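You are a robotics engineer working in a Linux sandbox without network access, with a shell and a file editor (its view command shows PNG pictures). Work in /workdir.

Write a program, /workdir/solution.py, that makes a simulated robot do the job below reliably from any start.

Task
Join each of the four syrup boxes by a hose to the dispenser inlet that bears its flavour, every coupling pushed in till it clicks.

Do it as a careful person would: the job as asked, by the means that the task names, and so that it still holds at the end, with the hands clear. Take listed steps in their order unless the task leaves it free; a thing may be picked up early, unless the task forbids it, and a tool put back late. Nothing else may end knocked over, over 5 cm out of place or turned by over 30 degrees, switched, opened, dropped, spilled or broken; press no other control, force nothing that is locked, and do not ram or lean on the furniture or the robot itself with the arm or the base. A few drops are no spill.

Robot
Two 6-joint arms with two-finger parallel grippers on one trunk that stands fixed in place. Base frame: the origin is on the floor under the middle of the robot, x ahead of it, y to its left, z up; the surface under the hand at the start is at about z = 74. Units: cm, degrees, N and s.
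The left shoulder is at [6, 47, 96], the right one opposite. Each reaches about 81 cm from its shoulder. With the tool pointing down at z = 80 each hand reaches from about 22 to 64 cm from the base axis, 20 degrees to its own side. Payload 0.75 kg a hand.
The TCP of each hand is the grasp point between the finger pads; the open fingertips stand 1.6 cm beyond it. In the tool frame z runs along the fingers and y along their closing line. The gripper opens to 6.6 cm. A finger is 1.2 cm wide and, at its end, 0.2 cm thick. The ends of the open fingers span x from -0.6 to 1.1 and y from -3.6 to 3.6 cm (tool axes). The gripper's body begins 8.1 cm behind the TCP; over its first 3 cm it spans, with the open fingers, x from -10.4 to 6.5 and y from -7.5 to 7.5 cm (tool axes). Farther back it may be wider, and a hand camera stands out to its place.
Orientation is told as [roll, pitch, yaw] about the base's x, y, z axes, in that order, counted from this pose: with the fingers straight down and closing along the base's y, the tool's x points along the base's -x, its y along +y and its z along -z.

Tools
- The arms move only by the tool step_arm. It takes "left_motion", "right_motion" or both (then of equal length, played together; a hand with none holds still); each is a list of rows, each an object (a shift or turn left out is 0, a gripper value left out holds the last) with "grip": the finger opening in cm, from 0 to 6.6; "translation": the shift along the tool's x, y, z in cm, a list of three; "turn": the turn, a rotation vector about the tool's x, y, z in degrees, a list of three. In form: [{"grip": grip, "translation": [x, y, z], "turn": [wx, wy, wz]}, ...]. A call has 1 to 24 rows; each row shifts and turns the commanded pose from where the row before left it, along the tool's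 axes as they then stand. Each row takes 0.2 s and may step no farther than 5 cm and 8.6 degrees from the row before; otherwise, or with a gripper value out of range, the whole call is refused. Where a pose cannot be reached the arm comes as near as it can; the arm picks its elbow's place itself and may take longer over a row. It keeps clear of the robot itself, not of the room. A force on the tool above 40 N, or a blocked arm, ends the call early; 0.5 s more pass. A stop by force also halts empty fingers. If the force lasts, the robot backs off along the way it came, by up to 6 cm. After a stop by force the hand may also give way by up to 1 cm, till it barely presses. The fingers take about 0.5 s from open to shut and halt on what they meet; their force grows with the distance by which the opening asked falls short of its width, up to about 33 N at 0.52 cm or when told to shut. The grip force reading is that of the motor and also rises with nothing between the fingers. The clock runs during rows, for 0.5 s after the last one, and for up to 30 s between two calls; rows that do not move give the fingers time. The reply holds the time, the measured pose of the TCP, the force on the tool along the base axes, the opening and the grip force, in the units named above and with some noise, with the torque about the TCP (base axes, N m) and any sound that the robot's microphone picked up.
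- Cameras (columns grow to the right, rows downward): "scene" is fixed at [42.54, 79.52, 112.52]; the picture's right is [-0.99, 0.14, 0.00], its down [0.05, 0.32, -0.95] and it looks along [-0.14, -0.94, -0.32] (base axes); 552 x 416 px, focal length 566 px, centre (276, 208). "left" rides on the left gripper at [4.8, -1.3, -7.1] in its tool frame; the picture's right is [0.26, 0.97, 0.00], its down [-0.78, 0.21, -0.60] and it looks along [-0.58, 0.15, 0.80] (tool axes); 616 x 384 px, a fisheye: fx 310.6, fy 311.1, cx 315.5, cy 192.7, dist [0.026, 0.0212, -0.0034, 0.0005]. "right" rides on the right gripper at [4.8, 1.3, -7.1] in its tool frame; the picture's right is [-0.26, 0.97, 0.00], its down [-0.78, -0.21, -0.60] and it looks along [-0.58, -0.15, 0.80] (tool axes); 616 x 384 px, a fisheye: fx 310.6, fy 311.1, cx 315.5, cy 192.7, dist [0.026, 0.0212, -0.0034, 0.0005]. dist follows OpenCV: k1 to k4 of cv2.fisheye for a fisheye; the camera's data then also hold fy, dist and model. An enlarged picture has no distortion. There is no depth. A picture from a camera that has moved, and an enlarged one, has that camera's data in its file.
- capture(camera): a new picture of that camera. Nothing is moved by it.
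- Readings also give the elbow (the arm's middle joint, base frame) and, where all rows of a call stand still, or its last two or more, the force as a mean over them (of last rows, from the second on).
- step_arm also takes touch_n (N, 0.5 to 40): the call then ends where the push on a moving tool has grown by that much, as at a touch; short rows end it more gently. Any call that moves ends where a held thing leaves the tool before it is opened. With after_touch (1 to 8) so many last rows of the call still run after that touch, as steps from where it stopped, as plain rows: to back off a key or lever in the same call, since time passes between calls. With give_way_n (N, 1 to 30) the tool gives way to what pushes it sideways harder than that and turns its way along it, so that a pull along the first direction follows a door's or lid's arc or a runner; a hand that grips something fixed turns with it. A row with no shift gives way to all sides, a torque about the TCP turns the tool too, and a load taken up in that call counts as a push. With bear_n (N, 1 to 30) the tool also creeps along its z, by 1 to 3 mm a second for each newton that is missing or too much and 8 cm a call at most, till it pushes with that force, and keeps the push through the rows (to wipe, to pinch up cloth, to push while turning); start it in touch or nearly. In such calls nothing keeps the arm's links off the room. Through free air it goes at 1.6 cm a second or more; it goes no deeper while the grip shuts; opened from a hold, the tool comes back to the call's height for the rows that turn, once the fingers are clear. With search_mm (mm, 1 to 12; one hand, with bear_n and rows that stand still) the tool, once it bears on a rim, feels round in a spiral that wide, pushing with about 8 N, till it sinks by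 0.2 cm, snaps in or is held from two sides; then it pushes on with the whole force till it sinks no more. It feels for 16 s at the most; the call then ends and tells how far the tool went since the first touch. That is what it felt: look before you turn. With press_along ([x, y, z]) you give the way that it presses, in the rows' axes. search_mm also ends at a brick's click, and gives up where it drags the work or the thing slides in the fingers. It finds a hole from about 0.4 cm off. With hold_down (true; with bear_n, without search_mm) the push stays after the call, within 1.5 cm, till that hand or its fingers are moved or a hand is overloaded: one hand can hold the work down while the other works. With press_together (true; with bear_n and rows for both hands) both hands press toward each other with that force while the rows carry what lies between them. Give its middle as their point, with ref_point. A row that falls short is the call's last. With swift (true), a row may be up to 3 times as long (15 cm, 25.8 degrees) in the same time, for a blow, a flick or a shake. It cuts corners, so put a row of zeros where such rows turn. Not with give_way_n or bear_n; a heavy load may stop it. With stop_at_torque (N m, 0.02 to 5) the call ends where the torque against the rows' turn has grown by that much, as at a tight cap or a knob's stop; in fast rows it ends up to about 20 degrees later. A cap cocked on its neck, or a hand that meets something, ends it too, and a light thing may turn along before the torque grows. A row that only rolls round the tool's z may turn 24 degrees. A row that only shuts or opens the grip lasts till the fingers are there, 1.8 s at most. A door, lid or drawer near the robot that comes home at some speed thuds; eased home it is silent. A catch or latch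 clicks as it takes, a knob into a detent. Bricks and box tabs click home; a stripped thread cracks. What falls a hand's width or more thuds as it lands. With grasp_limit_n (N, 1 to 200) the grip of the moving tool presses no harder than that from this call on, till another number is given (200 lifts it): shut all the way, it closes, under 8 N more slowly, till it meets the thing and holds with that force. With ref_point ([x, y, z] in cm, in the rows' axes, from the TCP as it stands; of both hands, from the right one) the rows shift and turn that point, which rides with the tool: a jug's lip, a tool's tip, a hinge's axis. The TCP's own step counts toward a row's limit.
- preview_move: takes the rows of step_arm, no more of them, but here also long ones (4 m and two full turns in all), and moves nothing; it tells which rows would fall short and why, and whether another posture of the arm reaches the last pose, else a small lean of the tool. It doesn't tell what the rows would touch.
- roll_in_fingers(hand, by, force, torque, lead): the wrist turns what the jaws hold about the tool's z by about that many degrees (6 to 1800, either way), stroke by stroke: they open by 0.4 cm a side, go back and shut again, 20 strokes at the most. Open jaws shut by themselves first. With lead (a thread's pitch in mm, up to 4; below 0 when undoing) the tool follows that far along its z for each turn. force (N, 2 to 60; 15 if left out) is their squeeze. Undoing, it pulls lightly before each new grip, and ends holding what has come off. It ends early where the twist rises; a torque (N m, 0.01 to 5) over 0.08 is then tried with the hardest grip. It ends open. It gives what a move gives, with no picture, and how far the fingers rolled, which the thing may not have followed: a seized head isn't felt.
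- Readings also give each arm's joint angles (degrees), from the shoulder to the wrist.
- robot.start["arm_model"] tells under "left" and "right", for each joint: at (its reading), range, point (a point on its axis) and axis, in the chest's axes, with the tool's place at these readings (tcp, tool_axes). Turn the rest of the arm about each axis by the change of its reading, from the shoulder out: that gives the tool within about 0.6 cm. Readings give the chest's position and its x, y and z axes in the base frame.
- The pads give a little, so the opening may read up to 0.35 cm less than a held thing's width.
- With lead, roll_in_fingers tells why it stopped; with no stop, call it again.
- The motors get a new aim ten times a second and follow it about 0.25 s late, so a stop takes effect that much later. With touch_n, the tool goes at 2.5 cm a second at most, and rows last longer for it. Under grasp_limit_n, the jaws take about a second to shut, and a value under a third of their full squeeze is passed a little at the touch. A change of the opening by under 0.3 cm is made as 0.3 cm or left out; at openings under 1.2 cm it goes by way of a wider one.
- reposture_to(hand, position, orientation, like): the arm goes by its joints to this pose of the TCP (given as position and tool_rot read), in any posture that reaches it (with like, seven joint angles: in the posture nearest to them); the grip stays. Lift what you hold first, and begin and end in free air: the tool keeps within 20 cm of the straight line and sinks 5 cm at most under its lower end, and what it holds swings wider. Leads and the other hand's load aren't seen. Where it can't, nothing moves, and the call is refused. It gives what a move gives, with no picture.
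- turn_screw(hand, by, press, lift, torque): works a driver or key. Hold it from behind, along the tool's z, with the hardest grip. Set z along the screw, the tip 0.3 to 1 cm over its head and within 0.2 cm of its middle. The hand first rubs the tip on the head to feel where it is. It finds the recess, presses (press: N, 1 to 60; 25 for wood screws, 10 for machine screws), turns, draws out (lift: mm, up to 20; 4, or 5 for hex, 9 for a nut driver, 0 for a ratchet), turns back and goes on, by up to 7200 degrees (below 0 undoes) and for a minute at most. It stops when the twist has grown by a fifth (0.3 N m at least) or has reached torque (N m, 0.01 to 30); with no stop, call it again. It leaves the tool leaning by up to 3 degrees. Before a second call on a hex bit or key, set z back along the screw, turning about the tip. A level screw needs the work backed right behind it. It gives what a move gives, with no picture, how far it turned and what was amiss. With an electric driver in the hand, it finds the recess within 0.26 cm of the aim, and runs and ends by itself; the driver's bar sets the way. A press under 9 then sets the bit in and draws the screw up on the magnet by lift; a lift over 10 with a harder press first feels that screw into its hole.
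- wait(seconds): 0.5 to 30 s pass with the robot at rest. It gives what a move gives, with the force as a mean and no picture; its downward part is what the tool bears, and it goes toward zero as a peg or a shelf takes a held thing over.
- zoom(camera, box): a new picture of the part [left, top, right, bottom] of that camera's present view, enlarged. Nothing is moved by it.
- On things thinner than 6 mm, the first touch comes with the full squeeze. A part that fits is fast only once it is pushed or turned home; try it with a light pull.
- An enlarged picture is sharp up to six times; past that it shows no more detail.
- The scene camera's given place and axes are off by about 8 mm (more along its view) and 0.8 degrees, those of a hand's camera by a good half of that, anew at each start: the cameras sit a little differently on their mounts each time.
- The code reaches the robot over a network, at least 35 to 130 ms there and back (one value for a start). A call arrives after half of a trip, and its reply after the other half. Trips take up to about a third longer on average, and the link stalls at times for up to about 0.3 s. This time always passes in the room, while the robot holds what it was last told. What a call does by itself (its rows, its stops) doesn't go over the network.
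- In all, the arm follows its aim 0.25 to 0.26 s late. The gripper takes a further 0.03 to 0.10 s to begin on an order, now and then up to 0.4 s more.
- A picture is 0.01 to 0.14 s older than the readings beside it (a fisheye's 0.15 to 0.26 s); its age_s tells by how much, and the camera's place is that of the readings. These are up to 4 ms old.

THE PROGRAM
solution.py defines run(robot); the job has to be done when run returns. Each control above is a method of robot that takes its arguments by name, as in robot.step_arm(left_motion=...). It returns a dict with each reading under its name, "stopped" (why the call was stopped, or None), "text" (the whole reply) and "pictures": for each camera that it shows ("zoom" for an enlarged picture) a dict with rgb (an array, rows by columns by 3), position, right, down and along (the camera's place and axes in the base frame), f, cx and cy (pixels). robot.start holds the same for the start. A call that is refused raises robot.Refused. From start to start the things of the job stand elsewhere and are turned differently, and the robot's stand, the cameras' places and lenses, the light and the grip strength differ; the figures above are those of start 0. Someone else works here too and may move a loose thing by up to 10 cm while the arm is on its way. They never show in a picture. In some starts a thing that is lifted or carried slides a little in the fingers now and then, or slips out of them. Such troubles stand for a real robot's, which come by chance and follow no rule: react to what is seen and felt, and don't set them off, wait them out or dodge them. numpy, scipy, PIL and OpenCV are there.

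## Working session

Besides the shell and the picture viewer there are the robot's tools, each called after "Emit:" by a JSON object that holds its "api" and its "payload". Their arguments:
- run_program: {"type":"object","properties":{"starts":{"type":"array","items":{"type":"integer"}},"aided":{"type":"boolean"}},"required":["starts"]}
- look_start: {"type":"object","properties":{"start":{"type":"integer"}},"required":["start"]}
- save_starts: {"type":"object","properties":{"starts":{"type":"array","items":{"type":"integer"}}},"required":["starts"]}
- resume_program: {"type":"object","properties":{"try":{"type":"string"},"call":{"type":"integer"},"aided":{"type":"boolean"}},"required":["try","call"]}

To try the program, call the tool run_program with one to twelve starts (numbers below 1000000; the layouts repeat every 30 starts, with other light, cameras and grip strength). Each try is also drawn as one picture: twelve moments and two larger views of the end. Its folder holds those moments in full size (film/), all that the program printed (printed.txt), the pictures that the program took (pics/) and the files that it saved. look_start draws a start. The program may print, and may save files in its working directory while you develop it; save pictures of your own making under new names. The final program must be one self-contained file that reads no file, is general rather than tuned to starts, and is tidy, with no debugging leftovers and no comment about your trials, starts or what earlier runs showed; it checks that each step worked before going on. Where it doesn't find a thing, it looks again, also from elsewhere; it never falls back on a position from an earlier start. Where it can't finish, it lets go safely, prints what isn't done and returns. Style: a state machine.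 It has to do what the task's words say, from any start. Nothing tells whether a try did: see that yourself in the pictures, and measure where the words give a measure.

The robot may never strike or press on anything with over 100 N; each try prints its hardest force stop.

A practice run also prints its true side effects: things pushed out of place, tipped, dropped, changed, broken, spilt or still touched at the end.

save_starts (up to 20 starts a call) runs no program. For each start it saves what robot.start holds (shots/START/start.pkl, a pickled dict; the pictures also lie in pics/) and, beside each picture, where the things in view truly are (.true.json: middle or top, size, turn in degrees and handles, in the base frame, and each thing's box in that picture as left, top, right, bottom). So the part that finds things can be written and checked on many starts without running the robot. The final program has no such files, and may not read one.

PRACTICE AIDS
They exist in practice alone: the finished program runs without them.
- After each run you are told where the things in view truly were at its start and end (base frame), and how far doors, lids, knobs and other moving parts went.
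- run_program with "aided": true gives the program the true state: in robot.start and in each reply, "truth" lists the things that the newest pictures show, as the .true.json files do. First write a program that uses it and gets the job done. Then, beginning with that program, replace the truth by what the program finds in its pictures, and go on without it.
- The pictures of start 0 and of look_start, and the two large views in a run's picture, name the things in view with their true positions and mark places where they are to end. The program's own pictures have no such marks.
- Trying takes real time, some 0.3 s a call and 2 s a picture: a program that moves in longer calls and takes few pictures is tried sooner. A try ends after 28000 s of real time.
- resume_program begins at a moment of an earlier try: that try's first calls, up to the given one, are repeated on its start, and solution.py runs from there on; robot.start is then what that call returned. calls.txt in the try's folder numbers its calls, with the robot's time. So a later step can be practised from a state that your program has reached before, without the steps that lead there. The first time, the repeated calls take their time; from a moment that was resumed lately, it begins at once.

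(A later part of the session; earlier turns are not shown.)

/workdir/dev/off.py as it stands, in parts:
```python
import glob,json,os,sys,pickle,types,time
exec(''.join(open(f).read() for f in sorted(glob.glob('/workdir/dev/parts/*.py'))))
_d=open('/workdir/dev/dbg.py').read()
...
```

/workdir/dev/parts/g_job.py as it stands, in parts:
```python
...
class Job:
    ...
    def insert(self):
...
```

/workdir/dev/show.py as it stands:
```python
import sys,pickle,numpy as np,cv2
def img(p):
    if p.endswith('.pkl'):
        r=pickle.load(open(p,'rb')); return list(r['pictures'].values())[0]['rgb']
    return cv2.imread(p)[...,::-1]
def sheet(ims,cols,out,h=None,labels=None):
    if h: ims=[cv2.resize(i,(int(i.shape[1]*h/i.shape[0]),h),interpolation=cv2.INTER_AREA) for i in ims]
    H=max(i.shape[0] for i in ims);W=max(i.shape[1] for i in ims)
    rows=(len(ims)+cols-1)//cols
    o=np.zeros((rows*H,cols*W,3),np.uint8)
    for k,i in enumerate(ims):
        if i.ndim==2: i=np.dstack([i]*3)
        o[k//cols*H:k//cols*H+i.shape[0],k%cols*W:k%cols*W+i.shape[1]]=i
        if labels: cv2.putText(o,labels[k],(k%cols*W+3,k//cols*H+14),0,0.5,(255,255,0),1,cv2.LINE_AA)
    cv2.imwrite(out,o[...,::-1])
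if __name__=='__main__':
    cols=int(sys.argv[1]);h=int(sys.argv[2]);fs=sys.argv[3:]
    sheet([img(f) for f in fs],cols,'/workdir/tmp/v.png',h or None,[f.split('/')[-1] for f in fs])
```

Emit:
{"api": "run_program", "payload": {"starts": [0,1,2,3,4,5,6,7,8,9,10,11], "aided": true}}

```text
start 0: the program ran to its end; ended at 932 s after 737 calls; force stops 0; side effects: none; picture: runs/029_start0/film.png
truly, at the start (base frame, cm): syrup hose middle [36.1, 21.2, 74.5]; hose coupling middle [31.9, 5.6, 74.9], turned 175.0 degrees; hose coupling middle [38.3, 5.2, 74.9], turned 173.0 degrees; syrup hose middle [46.3, 24.6, 74.5]; hose coupling middle [43.7, 8.7, 74.9], turned -179.0 degrees; hose coupling middle [50.1, 8.9, 74.9], turned 179.0 degrees; syrup hose middle [41.1, -32.2, 74.5]; hose coupling middle [33.7, -17.9, 74.9], turned -165.0 degrees; hose coupling middle [39.8, -16.1, 74.9], turned -166.0 degrees; syrup hose middle [50.7, -34.6, 74.5]; hose coupling middle [45.0, -19.5, 74.9], turned -171.0 degrees; hose coupling middle [51.3, -18.4, 74.9], turned -173.0 degrees; drip mat middle [45.8, -4.6, 74.2], turned -91.0 degrees; mint syrup box middle [66.0, -24.5, 79.7], turned -89.0 degrees; grape syrup box middle [67.9, 15.0, 79.7], turned -90.0 degrees; peach syrup box middle [67.0, -40.4, 79.7], turned -98.0 degrees
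truly, at the end (base frame, cm): syrup hose middle [40.9, 11.6, 76.3]; hose coupling middle [54.9, -2.5, 78.1], turned -97.0 degrees; hose coupling middle [53.7, 29.1, 78.2], turned -96.0 degrees; syrup hose middle [40.5, 5.6, 76.0]; hose coupling middle [54.9, -7.4, 78.2], turned -98.0 degrees; hose coupling middle [54.9, 15.0, 78.2], turned 92.0 degrees; syrup hose middle [40.0, -24.9, 76.1]; hose coupling middle [54.9, -12.5, 78.2], turned -87.0 degrees; hose coupling middle [54.1, -38.6, 78.2], turned 78.0 degrees; syrup hose middle [40.7, -10.5, 77.5]; hose coupling middle [53.0, -24.6, 78.2], turned 88.0 degrees; hose coupling middle [54.9, 2.4, 78.2], turned 92.0 degrees
rounds 16 setbacks 1 plugged 8

start 1: the program ran to its end; ended at 846 s after 644 calls; force stops 0; side effects: none; picture: runs/029_start1/film.png
truly, at the start (base frame, cm): syrup hose middle [29.7, 13.8, 74.5]; hose coupling middle [27.5, -2.1, 74.9], turned -178.0 degrees; hose coupling middle [33.9, -1.7, 74.9], turned -180.0 degrees; syrup hose middle [46.6, 16.6, 74.5]; hose coupling middle [39.8, 2.3, 74.9], turned 161.0 degrees; hose coupling middle [45.9, 0.3, 74.9], turned 161.0 degrees; syrup hose middle [29.7, -43.0, 74.8]; hose coupling middle [27.9, -26.8, 74.9], turned -3.0 degrees; hose coupling middle [33.9, -27.7, 74.9], turned -14.0 degrees; syrup hose middle [38.3, -37.1, 74.5]; hose coupling middle [40.9, -20.9, 74.9], turned 164.0 degrees; hose coupling middle [47.0, -23.9, 74.9], turned 160.0 degrees; drip mat middle [40.5, -11.5, 74.2], turned -89.0 degrees; grape syrup box middle [62.9, 9.0, 79.7], turned -90.0 degrees; syrup dispenser middle [62.9, -10.0, 89.0], turned -90.0 degrees; mint syrup box middle [61.9, -29.8, 79.7], turned -93.0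 degrees
truly, at the end (base frame, cm): syrup hose middle [36.2, 5.8, 76.5]; hose coupling middle [49.9, -7.5, 78.2], turned 98.0 degrees; hose coupling middle [49.2, 24.2, 78.2], turned 101.0 degrees; syrup hose middle [35.2, -0.1, 76.1]; hose coupling middle [49.8, -12.4, 78.2], turned 91.0 degrees; hose coupling middle [49.9, 9.0, 78.2], turned 92.0 degrees; syrup hose middle [35.4, -30.5, 76.4]; hose coupling middle [49.9, -17.5, 78.2], turned -89.0 degrees; hose coupling middle [49.9, -43.5, 78.2], turned -88.0 degrees; syrup hose middle [31.4, -32.1, 75.2]; hose coupling middle [40.0, -19.7, 74.9], turned 126.0 degrees; hose coupling middle [48.8, -29.2, 78.2], turned 69.0 degrees; peach syrup box middle [63.0, -43.5, 79.7], turned -90.0 degrees; mint syrup box middle [61.9, -29.8, 79.7], turned -93.0 degrees; drip mat middle [40.6, -11.9, 74.2], turned -88.0 degrees; lemon syrup box middle [62.1, 25.6, 79.7], turned -84.0 degrees
rounds 100 setbacks 8 plugged 7
Not done: no coupling has clicked into the mint inlet.

start 2: the program ran to its end; ended at 475 s after 336 calls; force stops 0; side effects: sl hose1 a on the floor; sl hose1 b on the floor; picture: runs/029_start2/film.png
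truly, at the start (base frame, cm): syrup hose middle [22.4, 23.3, 73.7]; hose coupling middle [24.6, 8.3, 75.1], turned -5.0 degrees; hose coupling middle [27.5, 8.3, 74.9], turned 22.0 degrees; syrup hose middle [41.8, 23.3, 74.5]; hose coupling middle [40.3, 7.4, 74.9], turned 5.0 degrees; hose coupling middle [44.4, 7.7, 74.9], turned -177.0 degrees; syrup hose middle [27.9, -35.7, 74.5]; hose coupling middle [28.0, -19.9, 74.9], turned -14.0 degrees; hose coupling middle [32.0, -20.3, 74.9], turned 177.0 degrees; syrup hose middle [45.3, -29.3, 74.5]; hose coupling middle [39.0, -14.3, 74.9], turned -166.0 degrees; hose coupling middle [44.0, -13.5, 74.9], turned -163.0 degrees; drip mat middle [38.3, -4.4, 74.2], turned -94.0 degrees; mint syrup box middle [61.4, -23.5, 79.7], turned -90.0 degrees; peach syrup box middle [61.9, -42.1, 79.7], turned -103.0 degrees; grape syrup box middle [62.1, 15.2, 79.7], turned -90.0 degrees
truly, at the end (base frame, cm): syrup hose middle [35.8, 13.2, 76.1]; hose coupling middle [49.9, -2.5, 78.2], turned 92.0 degrees; hose coupling middle [48.8, 29.4, 78.2], turned 93.0 degrees; syrup hose middle [27.9, -35.7, 74.5]; hose coupling middle [28.0, -19.9, 74.9], turned -14.0 degrees; hose coupling middle [32.0, -20.3, 74.9], turned 177.0 degrees; syrup hose middle [45.3, -29.3, 74.5]; hose coupling middle [39.0, -14.3, 74.9], turned -166.0 degrees; hose coupling middle [44.0, -13.5, 74.9], turned -163.0 degrees; peach syrup box middle [61.9, -42.1, 79.7], turned -103.0 degrees; lemon syrup box middle [61.9, 29.3, 79.7], turned -91.0 degrees; mint syrup box middle [61.4, -23.5, 79.7], turned -90.0 degrees
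rounds 100 setbacks 8 plugged 2
Not done: no coupling has clicked into the grape box.
Not done: no coupling has clicked into the grape inlet.
Not done: no coupling has clicked into the mint box.
Not done: no coupling has clicked into the mint inlet.
Not done: no coupling has clicked into the peach box.
Not done: no coupling has clicked into the peach inlet.

start 3: the program ran to its end; ended at 547 s after 397 calls; force stops 0; side effects: none; picture: runs/029_start3/film.png
truly, at the start (base frame, cm): syrup hose middle [31.1, 27.1, 75.0]; hose coupling middle [29.2, 11.9, 75.0], turned -171.0 degrees; hose coupling middle [35.4, 11.8, 74.9], turned -166.0 degrees; syrup hose middle [38.1, 25.9, 75.4]; hose coupling middle [49.8, 15.9, 74.9], turned 44.0 degrees; hose coupling middle [53.1, 20.9, 75.0], turned 53.0 degrees; syrup hose middle [46.1, -28.8, 74.5]; hose coupling middle [33.9, -18.2, 74.9], turned -144.0 degrees; hose coupling middle [39.0, -14.3, 74.9], turned -143.0 degrees; syrup hose middle [52.0, -28.3, 77.9]; hose coupling middle [45.8, -14.8, 74.9], turned 15.0 degrees; hose coupling middle [52.0, -13.1, 74.9], turned 13.0 degrees; drip mat middle [44.1, -3.4, 74.2], turned -88.0 degrees; grape syrup box middle [66.3, 14.1, 79.7], turned -90.0 degrees; mint syrup box middle [67.1, -23.7, 79.7], turned -89.0 degrees; syrup dispenser middle [67.9, -5.0, 89.0], turned -90.0 degrees
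truly, at the end (base frame, cm): syrup hose middle [32.8, 15.3, 67.3]; hose coupling middle [30.0, 15.8, 43.0], turned -109.0 degrees; hose coupling middle [53.2, 14.2, 78.2], turned -91.0 degrees; syrup hose middle [40.0, 11.4, 76.6]; hose coupling middle [52.6, 28.5, 78.2], turned 107.0 degrees; hose coupling middle [54.8, -2.4, 78.2], turned -88.0 degrees; syrup hose middle [46.1, -28.8, 74.5]; hose coupling middle [33.9, -18.2, 74.9], turned -144.0 degrees; hose coupling middle [39.0, -14.3, 74.9], turned -143.0 degrees; syrup hose middle [52.0, -28.3, 77.9]; hose coupling middle [45.8, -14.8, 74.9], turned 15.0 degrees; hose coupling middle [52.0, -13.1, 74.9], turned 13.0 degrees; peach syrup box middle [65.3, -40.5, 79.7], turned -96.0 degrees; lemon syrup box middle [65.1, 32.6, 79.7], turned -72.0 degrees
rounds 100 setbacks 8 plugged 3
Not done: no coupling has clicked into the grape inlet.
Not done: no coupling has clicked into the mint box.
Not done: no coupling has clicked into the mint inlet.
Not done: no coupling has clicked into the peach box.
Not done: no coupling has clicked into the peach inlet.

start 4: the program ran to its end; ended at 838 s after 567 calls; force stops 1, the hardest at 41 N; side effects: none; picture: runs/029_start4/film.png
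truly, at the start (base frame, cm): syrup hose middle [37.0, 37.4, 74.7]; hose coupling middle [27.8, 24.1, 74.9], turned 156.0 degrees; hose coupling middle [33.7, 21.6, 74.9], turned 159.0 degrees; syrup hose middle [42.8, 32.5, 74.7]; hose coupling middle [42.3, 16.0, 74.9], turned 7.0 degrees; hose coupling middle [49.8, 18.0, 74.9], turned 13.0 degrees; syrup hose middle [27.2, -15.2, 74.5]; hose coupling middle [26.3, 0.9, 74.9], turned 171.0 degrees; hose coupling middle [32.7, 0.0, 74.9], turned 170.0 degrees; syrup hose middle [38.0, -20.6, 74.5]; hose coupling middle [38.0, -4.4, 74.9], turned 168.0 degrees; hose coupling middle [44.2, -5.7, 74.9], turned 167.0 degrees; grape syrup box middle [60.7, 29.6, 79.7], turned -91.0 degrees; lemon syrup box middle [62.9, 43.5, 79.7], turned -90.0 degrees; drip mat middle [39.5, 9.8, 74.2], turned -91.0 degrees; syrup dispenser middle [62.9, 10.0, 89.0], turned -90.0 degrees
truly, at the end (base frame, cm): syrup hose middle [36.2, 28.1, 77.6]; hose coupling middle [49.9, 12.5, 78.2], turned -92.0 degrees; hose coupling middle [50.0, 43.4, 78.2], turned -89.0 degrees; syrup hose middle [38.2, 35.5, 75.7]; hose coupling middle [50.6, 27.3, 74.9], turned 30.0 degrees; hose coupling middle [50.3, 30.8, 74.9], turned 41.0 degrees; syrup hose middle [35.2, -10.3, 76.2]; hose coupling middle [49.9, 2.5, 78.2], turned -88.0 degrees; hose coupling middle [49.4, -24.1, 78.2], turned 73.0 degrees; syrup hose middle [35.6, 3.8, 75.9]; hose coupling middle [49.9, 17.5, 78.2], turned 89.0 degrees; hose coupling middle [49.9, -10.0, 78.2], turned 87.0 degrees; lemon syrup box middle [63.0, 43.5, 79.7], turned -90.0 degrees; grape syrup box middle [61.8, 29.3, 79.7], turned -91.0 degrees; peach syrup box middle [62.4, -25.6, 79.7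], turned -97.0 degrees
rounds 100 setbacks 8 plugged 6
Not done: no coupling has clicked into the grape box.
Not done: no coupling has clicked into the grape inlet.

start 5: the program ran to its end; ended at 847 s after 670 calls; force stops 0; side effects: none; picture: runs/029_start5/film.png
truly, at the start (base frame, cm): syrup hose middle [26.8, 31.1, 74.5]; hose coupling middle [31.0, 15.5, 74.9], turned -152.0 degrees; hose coupling middle [36.7, 18.5, 74.9], turned -153.0 degrees; syrup hose middle [41.7, 27.3, 74.5]; hose coupling middle [39.3, 11.0, 74.9], turned 16.0 degrees; hose coupling middle [45.5, 12.5, 74.9], turned -167.0 degrees; syrup hose middle [31.2, -29.6, 74.5]; hose coupling middle [27.1, -13.6, 74.9], turned -172.0 degrees; hose coupling middle [33.2, -14.1, 74.9], turned -175.0 degrees; syrup hose middle [44.2, -28.3, 74.5]; hose coupling middle [37.8, -13.7, 74.9], turned -169.0 degrees; hose coupling middle [43.3, -12.0, 74.9], turned -170.0 degrees; drip mat middle [39.8, -0.2, 74.2], turned -101.0 degrees; mint syrup box middle [61.0, -19.3, 79.7], turned -89.0 degrees; syrup dispenser middle [62.9, 0.0, 89.0], turned -90.0 degrees; peach syrup box middle [60.9, -35.1, 79.7], turned -96.0 degrees
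truly, at the end (base frame, cm): syrup hose middle [35.2, 7.8, 76.7]; hose coupling middle [49.8, 2.5, 78.2], turned -92.0 degrees; hose coupling middle [47.1, 24.0, 78.2], turned -32.0 degrees; syrup hose middle [34.7, 9.2, 76.2]; hose coupling middle [49.9, -2.5, 78.3], turned 84.0 degrees; hose coupling middle [49.0, 18.0, 78.1], turned -97.0 degrees; syrup hose middle [34.5, -19.7, 76.3]; hose coupling middle [49.9, -7.5, 78.2], turned -88.0 degrees; hose coupling middle [48.1, -33.7, 78.2], turned 80.0 degrees; syrup hose middle [34.8, -5.4, 75.9]; hose coupling middle [50.0, 7.5, 78.2], turned -84.0 degrees; hose coupling middle [48.2, -19.4, 78.2], turned 88.0 degrees; lemon syrup box middle [55.0, 34.4, 79.7], turned -37.0 degrees; peach syrup box middle [61.0, -35.1, 79.7], turned -96.0 degrees
rounds 16 setbacks 5 plugged 8

start 6: the program ran to its end; ended at 1008 s after 789 calls; force stops 1, the hardest at 40 N; side effects: none; picture: runs/029_start6/film.png
truly, at the start (base frame, cm): syrup hose middle [26.4, 25.1, 74.5]; hose coupling middle [27.9, 8.8, 74.9], turned -169.0 degrees; hose coupling middle [32.1, 10.6, 74.9], turned 11.0 degrees; syrup hose middle [42.8, 24.1, 74.7]; hose coupling middle [42.0, 8.0, 74.9], turned -5.0 degrees; hose coupling middle [48.0, 10.0, 75.1], turned -30.0 degrees; syrup hose middle [33.6, -39.4, 74.5]; hose coupling middle [36.1, -23.4, 74.9], turned 160.0 degrees; hose coupling middle [42.4, -25.9, 74.9], turned 123.0 degrees; syrup hose middle [43.6, -32.2, 74.9]; hose coupling middle [41.1, -16.1, 75.0], turned -151.0 degrees; hose coupling middle [47.4, -16.7, 74.9], turned 178.0 degrees; drip mat middle [37.7, -5.8, 74.2], turned -81.0 degrees; mint syrup box middle [61.7, -23.8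, 79.7], turned -89.0 degrees; syrup dispenser middle [62.9, -5.0, 89.0], turned -90.0 degrees; peach syrup box middle [61.0, -40.8, 79.7], turned -97.0 degrees
truly, at the end (base frame, cm): syrup hose middle [35.7, 10.7, 76.4]; hose coupling middle [49.8, -2.5, 78.1], turned -103.0 degrees; hose coupling middle [49.0, 27.8, 78.2], turned -98.0 degrees; syrup hose middle [35.4, 5.5, 76.2]; hose coupling middle [49.8, 15.0, 78.2], turned 87.0 degrees; hose coupling middle [50.0, -7.5, 78.2], turned -85.0 degrees; syrup hose middle [34.9, -10.5, 76.3]; hose coupling middle [49.9, 2.5, 78.2], turned -89.0 degrees; hose coupling middle [48.7, -24.0, 78.2], turned -87.0 degrees; syrup hose middle [35.2, -24.3, 77.1]; hose coupling middle [48.2, -39.1, 78.2], turned 80.0 degrees; hose coupling middle [49.9, -12.6, 78.2], turned 90.0 degrees; peach syrup box middle [61.1, -40.8, 79.7], turned -97.0 degrees; lemon syrup box middle [62.0, 28.5, 79.7], turned -87.0 degrees; mint syrup box middle [61.8, -23.8, 79.7], turned -89.0 degrees
rounds 16 setbacks 4 plugged 8

start 7: the program ran to its end; ended at 908 s after 727 calls; force stops 0; side effects: none; picture: runs/029_start7/film.png
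truly, at the start (base frame, cm): syrup hose middle [27.2, 29.0, 74.5]; hose coupling middle [29.0, 13.0, 74.9], turned -162.0 degrees; hose coupling middle [35.1, 14.9, 74.9], turned -163.0 degrees; syrup hose middle [44.4, 26.8, 74.5]; hose coupling middle [40.0, 11.3, 74.9], turned 174.0 degrees; hose coupling middle [46.3, 10.7, 74.9], turned 172.0 degrees; syrup hose middle [30.3, -30.6, 74.5]; hose coupling middle [27.3, -14.7, 74.9], turned 178.0 degrees; hose coupling middle [33.7, -14.8, 74.9], turned 177.0 degrees; syrup hose middle [41.0, -30.1, 74.5]; hose coupling middle [39.5, -14.0, 74.9], turned 173.0 degrees; hose coupling middle [45.9, -14.7, 74.9], turned 172.0 degrees; drip mat middle [39.3, 0.7, 74.2], turned -87.0 degrees; grape syrup box middle [61.7, 19.6, 79.7], turned -88.0 degrees; lemon syrup box middle [60.7, 33.1, 79.7], turned -92.0 degrees; mint syrup box middle [61.8, -19.8, 79.7], turned -95.0 degrees
truly, at the end (base frame, cm): syrup hose middle [35.1, 16.3, 76.8]; hose coupling middle [49.8, 2.5, 78.1], turned -92.0 degrees; hose coupling middle [47.6, 33.4, 78.2], turned -91.0 degrees; syrup hose middle [36.1, 8.7, 76.2]; hose coupling middle [48.8, 19.1, 78.2], turned -92.0 degrees; hose coupling middle [49.9, -2.4, 78.2], turned 90.0 degrees; syrup hose middle [35.6, -21.0, 76.2]; hose coupling middle [50.0, -7.5, 78.2], turned -88.0 degrees; hose coupling middle [50.0, -34.4, 78.2], turned -88.0 degrees; syrup hose middle [35.0, -5.4, 76.3]; hose coupling middle [49.9, 7.5, 78.2], turned -94.0 degrees; hose coupling middle [48.9, -19.0, 78.2], turned 83.0 degrees; lemon syrup box middle [60.7, 33.1, 79.7], turned -92.0 degrees; peach syrup box middle [63.0, -34.5, 79.7], turned -90.0 degrees
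rounds 14 setbacks 2 plugged 8

start 8: the program ran to its end; ended at 892 s after 680 calls; force stops 0; side effects: none; picture: runs/029_start8/film.png
truly, at the start (base frame, cm): syrup hose middle [26.9, 20.6, 74.5]; hose coupling middle [27.8, 4.5, 74.9], turned -166.0 degrees; hose coupling middle [34.0, 6.1, 74.9], turned -167.0 degrees; syrup hose middle [41.2, 25.2, 74.5]; hose coupling middle [39.6, 9.2, 74.9], turned -176.0 degrees; hose coupling middle [45.9, 9.8, 74.9], turned -178.0 degrees; syrup hose middle [29.5, -36.1, 74.5]; hose coupling middle [28.2, -20.1, 74.9], turned 172.0 degrees; hose coupling middle [34.6, -20.8, 74.9], turned 171.0 degrees; syrup hose middle [45.9, -29.9, 74.5]; hose coupling middle [40.3, -15.6, 74.9], turned -160.0 degrees; hose coupling middle [46.2, -13.3, 74.9], turned -163.0 degrees; drip mat middle [40.2, -4.2, 74.2], turned -89.0 degrees; mint syrup box middle [61.5, -25.1, 79.7], turned -93.0 degrees; grape syrup box middle [60.4, 15.4, 79.7], turned -88.0 degrees; syrup dispenser middle [62.9, -5.0, 89.0], turned -90.0 degrees
truly, at the end (base frame, cm): syrup hose middle [35.4, 11.3, 76.7]; hose coupling middle [50.0, -2.5, 78.2], turned 93.0 degrees; hose coupling middle [48.0, 28.9, 78.2], turned -89.0 degrees; syrup hose middle [35.6, 3.7, 76.3]; hose coupling middle [47.3, 15.0, 78.2], turned 103.0 degrees; hose coupling middle [49.9, -7.4, 78.2], turned 89.0 degrees; syrup hose middle [33.8, -24.3, 76.2]; hose coupling middle [49.8, -12.5, 78.2], turned -89.0 degrees; hose coupling middle [46.5, -38.4, 78.2], turned -92.0 degrees; syrup hose middle [35.5, -10.1, 77.5]; hose coupling middle [48.5, -24.3, 78.2], turned 74.0 degrees; hose coupling middle [50.0, 2.5, 78.2], turned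 90.0 degrees; peach syrup box middle [59.6, -39.2, 79.7], turned -93.0 degrees; lemon syrup box middle [61.0, 29.5, 79.7], turned -88.0 degrees; mint syrup box middle [61.5, -25.1, 79.7], turned -93.0 degrees
rounds 14 setbacks 2 plugged 8

start 9: the program ran to its end; ended at 695 s after 558 calls; force stops 0; side effects: none; picture: runs/029_start9/film.png
truly, at the start (base frame, cm): syrup hose middle [28.7, 26.2, 74.5]; hose coupling middle [28.5, 10.1, 74.9], turned -171.0 degrees; hose coupling middle [34.8, 11.2, 74.9], turned -173.0 degrees; syrup hose middle [40.7, 27.3, 74.5]; hose coupling middle [39.5, 11.2, 74.9], turned -174.0 degrees; hose coupling middle [45.9, 12.0, 74.9], turned -176.0 degrees; syrup hose middle [38.5, -35.6, 74.6]; hose coupling middle [38.3, -19.8, 75.0], turned -121.0 degrees; hose coupling middle [44.2, -20.2, 75.0], turned -114.0 degrees; syrup hose middle [41.0, -25.5, 74.6]; hose coupling middle [31.8, -12.2, 74.9], turned -155.0 degrees; hose coupling middle [37.8, -9.7, 74.9], turned -159.0 degrees; drip mat middle [41.3, 1.4, 74.2], turned -87.0 degrees; grape syrup box middle [61.1, 20.1, 79.7], turned -87.0 degrees; mint syrup box middle [61.1, -20.2, 79.7], turned -89.0 degrees; syrup dispenser middle [62.9, 0.0, 89.0], turned -90.0 degrees
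truly, at the end (base frame, cm): syrup hose middle [36.3, 15.9, 76.8]; hose coupling middle [49.8, 2.5, 78.2], turned -90.0 degrees; hose coupling middle [49.8, 33.4, 78.2], turned -90.0 degrees; syrup hose middle [34.4, 9.7, 76.3]; hose coupling middle [49.9, -2.5, 78.2], turned 89.0 degrees; hose coupling middle [48.1, 19.4, 78.2], turned 95.0 degrees; syrup hose middle [37.6, -6.8, 76.2]; hose coupling middle [49.8, 7.4, 78.2], turned -91.0 degrees; hose coupling middle [48.0, -20.5, 78.2], turned -92.0 degrees; syrup hose middle [35.9, -17.5, 76.4]; hose coupling middle [49.8, -7.5, 78.2], turned 89.0 degrees; hose coupling middle [49.1, -34.2, 78.2], turned 56.0 degrees; peach syrup box middle [62.2, -35.1, 79.7], turned -94.0 degrees; lemon syrup box middle [62.9, 33.5, 79.7], turned -90.0 degrees
rounds 11 setbacks 0 plugged 8

start 10: the program ran to its end; ended at 253 s after 196 calls; force stops 0; side effects: none; picture: runs/029_start10/film.png
truly, at the start (base frame, cm): syrup hose middle [23.5, 16.7, 74.5]; hose coupling middle [21.3, 0.8, 74.9], turned -178.0 degrees; hose coupling middle [27.6, 1.1, 74.9], turned -180.0 degrees; syrup hose middle [37.2, 19.4, 74.5]; hose coupling middle [34.0, 3.6, 74.9], turned 179.0 degrees; hose coupling middle [40.4, 3.6, 74.9], turned 177.0 degrees; syrup hose middle [25.1, -42.8, 74.7]; hose coupling middle [22.8, -26.5, 74.9], turned -2.0 degrees; hose coupling middle [29.4, -27.7, 74.9], turned -1.0 degrees; syrup hose middle [32.8, -36.8, 74.7]; hose coupling middle [33.5, -21.0, 74.9], turned -18.0 degrees; hose coupling middle [39.9, -21.9, 74.9], turned 164.0 degrees; drip mat middle [35.6, -10.0, 74.2], turned -91.0 degrees; mint syrup box middle [57.9, -30.0, 79.7], turned -90.0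 degrees; grape syrup box middle [56.7, 10.2, 79.7], turned -91.0 degrees; syrup dispenser middle [57.9, -10.0, 89.0], turned -90.0 degrees
truly, at the end (base frame, cm): syrup hose middle [21.8, 21.2, 74.7]; hose coupling middle [18.7, 0.6, 74.9], turned -170.0 degrees; hose coupling middle [42.7, 23.7, 78.2], turned 83.0 degrees; syrup hose middle [37.2, 19.4, 74.5]; hose coupling middle [34.0, 3.6, 74.9], turned 179.0 degrees; hose coupling middle [40.4, 3.6, 74.9], turned 177.0 degrees; syrup hose middle [25.1, -42.8, 74.7]; hose coupling middle [22.8, -26.5, 74.9], turned -2.0 degrees; hose coupling middle [29.4, -27.7, 74.9], turned -1.0 degrees; syrup hose middle [32.8, -36.8, 74.7]; hose coupling middle [33.5, -21.0, 74.9], turned -18.0 degrees; hose coupling middle [39.9, -21.9, 74.9], turned 164.0 degrees; peach syrup box middle [57.9, -43.5, 79.7], turned -90.0 degrees; mint syrup box middle [57.9, -30.0, 79.7], turned -90.0 degrees; lemon syrup box middle [55.7, 23.8, 79.7], turned -90.0 degrees; drip mat middle [35.6, -10.0, 74.2], turned -91.0 degrees
rounds 100 setbacks 8 plugged 1
Not done: no coupling has clicked into the lemon inlet.
Not done: no coupling has clicked into the grape box.
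Not done: no coupling has clicked into the grape inlet.
Not done: no coupling has clicked into the mint box.
Not done: no coupling has clicked into the mint inlet.
Not done: no coupling has clicked into the peach box.
Not done: no coupling has clicked into the peach inlet.

start 11: the program ran to its end; ended at 1002 s after 738 calls; force stops 0; side effects: none; picture: runs/029_start11/film.png
truly, at the start (base frame, cm): syrup hose middle [31.9, 36.7, 74.5]; hose coupling middle [33.8, 20.7, 74.9], turned -162.0 degrees; hose coupling middle [39.9, 22.6, 74.9], turned -163.0 degrees; syrup hose middle [50.4, 32.3, 74.5]; hose coupling middle [45.3, 16.9, 74.9], turned 172.0 degrees; hose coupling middle [51.7, 16.2, 74.9], turned 170.0 degrees; syrup hose middle [35.5, -24.2, 74.5]; hose coupling middle [31.9, -8.5, 74.9], turned -179.0 degrees; hose coupling middle [38.3, -8.3, 74.9], turned 180.0 degrees; syrup hose middle [52.2, -21.4, 74.5]; hose coupling middle [46.1, -6.9, 74.9], turned -162.0 degrees; hose coupling middle [52.1, -4.9, 74.9], turned -163.0 degrees; drip mat middle [44.7, 5.5, 74.2], turned -88.0 degrees; mint syrup box middle [67.9, -15.0, 79.7], turned -90.0 degrees; peach syrup box middle [66.4, -29.7, 79.7], turned -94.0 degrees; syrup dispenser middle [67.9, 5.0, 89.0], turned -90.0 degrees
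truly, at the end (base frame, cm): syrup hose middle [40.4, 25.2, 76.2]; hose coupling middle [53.9, 9.8, 78.2], turned -97.0 degrees; hose coupling middle [55.0, 39.1, 78.2], turned -92.0 degrees; syrup hose middle [40.0, 15.2, 76.4]; hose coupling middle [53.6, 24.8, 78.2], turned -90.0 degrees; hose coupling middle [53.4, 4.7, 78.2], turned 85.0 degrees; syrup hose middle [39.2, -12.5, 76.2]; hose coupling middle [52.8, -0.2, 78.1], turned -91.0 degrees; hose coupling middle [53.4, -28.7, 78.2], turned 78.0 degrees; syrup hose middle [43.4, -0.1, 77.2]; hose coupling middle [55.0, -15.0, 78.2], turned -89.0 degrees; hose coupling middle [54.3, 14.6, 78.1], turned 52.0 degrees
rounds 14 setbacks 2 plugged 8
```

```bash
cd /workdir; python3 dev/sum.py 029
```

```text
== 029_start0
 | lb m4 L OK | li m38 L shift | li m49 R OK | gb m4 L OK(17,14) | gi m13 L shift !!go_to_coupling coupling not where it was #82 | gi m12 L shift p2.2 | gi m41 L shift | gi m36 L shift | gi m38 L shift | gi m36 R p2.9 OK | pb m4 R OK | pi m38 R OK | mb m4 R OK | mi m17 R OK || PAIRS ['grb gri', 'leb lei', 'mib mii', 'peb pei'] #209
== 029_start1
 | lb m4 L OK | li m43 L shift | li m39 R OK | gb m4 L OK | gi m22 R OK | pb m4 R OK | pi m23 R OK | mb m11 R p3.9 OK | mi m9 R !!go_to_coupling coupling not where it was #160 | mi m5 R p3.9 WRONG#161 !!go_to_coupling coupling not where it was #164 | mi m3 R p2.9 !!go_to_coupling coupling not where it was #168 | mi m1 R WRONG#169 !!go_to_coupling coupling not where it was #172 | mi m2 R WRONG#173 !!go_to_coupling coupling not where it was #176 | mi m0 R WRONG#177 !!go_to_coupling coupling not where it was #180 | mi m0 R WRONG#181 !!go_to_coupling coupling not where it was #184 | mi m0 R shift p6.6 WRONG#185 !!go_to_coupling coupling not where it was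 #188 || PAIRS ['grb gri', 'leb lei', 'lo mib', 'peb pei'] #192
== 029_start10
 | lb m4 L OK !!li m19 choose no coupling can grasped #21 !!li m20 choose no coupling can grasped #22 !!li m12 choose no coupling can grasped #23 !!li m19 choose no coupling can grasped #24 !!li m17 choose no coupling can grasped #25 !!li m22 choose no coupling can grasped #26 !!li m13 choose no coupling can grasped #27 !!li m19 choose no coupling can grasped #28 || PAIRS ['leb lo', 'lo lo'] #32
== 029_start11
 | pb m4 R OK | pi m41 R OK | mb m3 R OK | mi m3 R shift !!put_down stopped in row 4 (right hand): arm  #74 | mi m35 R shift | mi m38 R shift | mi m33 L OK | lb m4 L !!insert coupling does not click #157 | lb m4 L OK | li m39 L OK | gb m4 L OK | gi m22 L p3.9 OK || PAIRS ['grb gri', 'leb lei', 'mib mii', 'peb pei'] #247
== 029_start2
 | lb m0 L OK | li m21 L LOW !!go_to_coupling coupling not where it was #27 | li m21 L p2.9 LOW !!go_to_coupling coupling not where it was #31 | li m21 L p3.9 LOW !!go_to_coupling coupling not where it was #35 | li m23 L LOW !!go_to_coupling coupling not where it was #39 | li m16 L p2.9 LOW !!go_to_coupling coupling not where it was #43 | li m34 L p3.9 LOW !!go_to_coupling coupling not where it was #47 | li m22 L shift p4.1 LOW | li m26 L LOW OK | gb m12 L shift p6.6 WRONG#72 LOW !!go_to_coupling coupling not where it was #75 | gb m4 L shift p6.6 WRONG#76 LOW !!go_to_coupling coupling not where it was #79 || PAIRS ['leb lei', 'lo lo'] #83
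== 029_start3
 | lb m4 L OK | li m8 L shift | li m44 R !!pick finger has come down on something #33 | li m34 L p2.9 OK | gb m10 L p3.9 OK !!gi m5 choose no coupling can grasped #75 !!gi m9 choose no coupling can grasped #76 !!gi m5 choose no coupling can grasped #77 | gi m8 R shift p6.6 WRONG#78 LOW !!go_to_coupling coupling not where it was #81 | gi m10 R shift p6.6 WRONG#82 LOW !!go_to_coupling coupling not where it was #85 | gi m1 R shift p6.6 WRONG#86 LOW !!go_to_coupling coupling not where it was #89 | gi m6 R shift p6.6 WRONG#90 LOW !!go_to_coupling coupling not where it was #93 || PAIRS ['grb lo', 'leb lei', 'lo lo'] #97
== 029_start4
 | pb m4 R OK | pi m13 R OK | mb m5 R OK | mi m4 L OK | lb m4 L OK !!m1 choose it not clear which coupling ends hose #114 | li m6 L OK | gb m13 L WRONG#139 !!go_to_coupling coupling not where it was #142 | gb m9 L shift p6.6 !!pick stopped in row 3 (left hand): force on  #147 | gb m12 L shift p6.6 WRONG#148 !!go_to_coupling coupling not where it was #151 | gb m12 L WRONG#152 !!go_to_coupling coupling not where it was #155 | gb m13 L WRONG#156 !!go_to_coupling coupling not where it was #159 | gb m9 L shift p3.3b WRONG#160 !!go_to_coupling coupling not where it was #163 | gb m12 L shift p6.6 WRONG#164 !!go_to_coupling coupling not where it was #167 || PAIRS ['gri peb', 'leb lei', 'leb mii', 'lo lo', 'mib mii', 'peb pei'] #171
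== 029_start5
 | pb m4 R OK | pi m36 R OK | mb m4 R OK | mi m14 R shift | mi m30 L OK | lb m3 L !!pick stopped in row 7 (left hand): held thin #91 | lb m4 L p3.9 OK | li m28 L OK | gb m4 L OK | gi m0 L p3.9 !!go_to_coupling coupling not where it was #157 | gi m0 L shift p6.6 WRONG#158 !!go_to_coupling coupling not where it was #161 | gi m0 L WRONG#162 !!go_to_coupling coupling not where it was #165 | gi m0 L WRONG#166 !!go_to_coupling coupling not where it was #169 | gi m7 L OK || PAIRS ['grb gri', 'grb lei', 'mib mii', 'peb pei'] #198
== 029_start6
 | lb m4 L OK | li m36 L p2.9 OK | gb m3 L OK | gi m22 L shift | gi m38 R p2.9 OK | pb m4 R OK !!m1 choose it not clear which coupling ends hose #114 | pi m0 R shift ? !!pick stopped in row 3 (right hand): force on #119 | pi m5 R p3.9 !!insert coupling does not click #190 | pi m0 R shift ? p2.2 WRONG#191 | pi m8 R OK | mb m21 R p2.9 OK | mi m7 R !!insert socket lost from sight #252 | mi m35 L OK || PAIRS ['grb gri', 'leb lei', 'mib mii', 'peb pei'] #278
== 029_start7
 | lb m4 L OK | li m36 L !!go_to_coupling coupling not where it was #26 | li m37 L p2.9 OK | gb m4 L OK | gi m22 L shift | gi m39 L OK | pb m4 R !!insert coupling does not click #173 | pb m3 R OK | pi m37 R OK | mb m4 R OK | mi m17 R shift | mi m20 L OK || PAIRS ['grb gri', 'grb lei', 'gri peb', 'leb lei', 'mib mii', 'peb pei'] #269
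== 029_start8
 | lb m5 L OK | li m41 L OK | gb m4 L OK | gi m20 L shift | gi m37 L shift | gi m43 R OK | pb m4 R OK | pi m39 R OK | mb m3 R WRONG#143 !!go_to_coupling coupling not where it was #146 | mb m2 R OK | mi m19 R p3.9 !!insert stopped in row 2 (right hand): arm wa #195 | mi m18 L OK || PAIRS ['grb gri', 'leb lei', 'mib mii', 'peb pei'] #219
== 029_start9
 | pb m1 R OK | pi m10 R OK | mb m14 R OK | mi m15 R shift | mi m28 L p2.9 OK | lb m4 L OK | li m10 L OK | gb m5 L OK | gi m23 L OK || PAIRS ['grb gri', 'leb lei', 'mib mii', 'peb pei'] #176
```

```bash
cd /workdir; cat > dev/maps.py <<'E'
"""maps.py RUN:i,j,k ... : sheet of the i-th maps (or #N: last picture of kind map at or before N; dN: that picture)"""
import sys,glob,os
sys.path.insert(0,'/workdir/dev')
from show import sheet,img
fs=[]
for a in sys.argv[3:]:
    run,idx=a.split(':'); run=run.replace('s','_start'); M=sorted(glob.glob(f'/workdir/runs/{run}/d*_map.jpg'))
    for i in idx.split(','):
        if i[0]=='d': fs+=glob.glob(f'/workdir/runs/{run}/d{int(i[1:]):03d}_*')
        elif i[0]=='#': fs.append([m for m in M if int(os.path.basename(m)[1:4])<=int(i[1:])+1][-1])
        else: fs.append(M[int(i)])
if os.path.exists('/workdir/tmp/v.png'): os.remove('/workdir/tmp/v.png')
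sheet([img(f) for f in fs],int(sys.argv[1]),'/workdir/tmp/v.png',int(sys.argv[2]),[f.split('_start')[1].split('_')[0] for f in fs])
E
python3 dev/maps.py 4 320 029s2:0,1 029s3:0,1,2,4,5 029s10:0,-2 029s4:4,5,6
```

```text
(no output)
```

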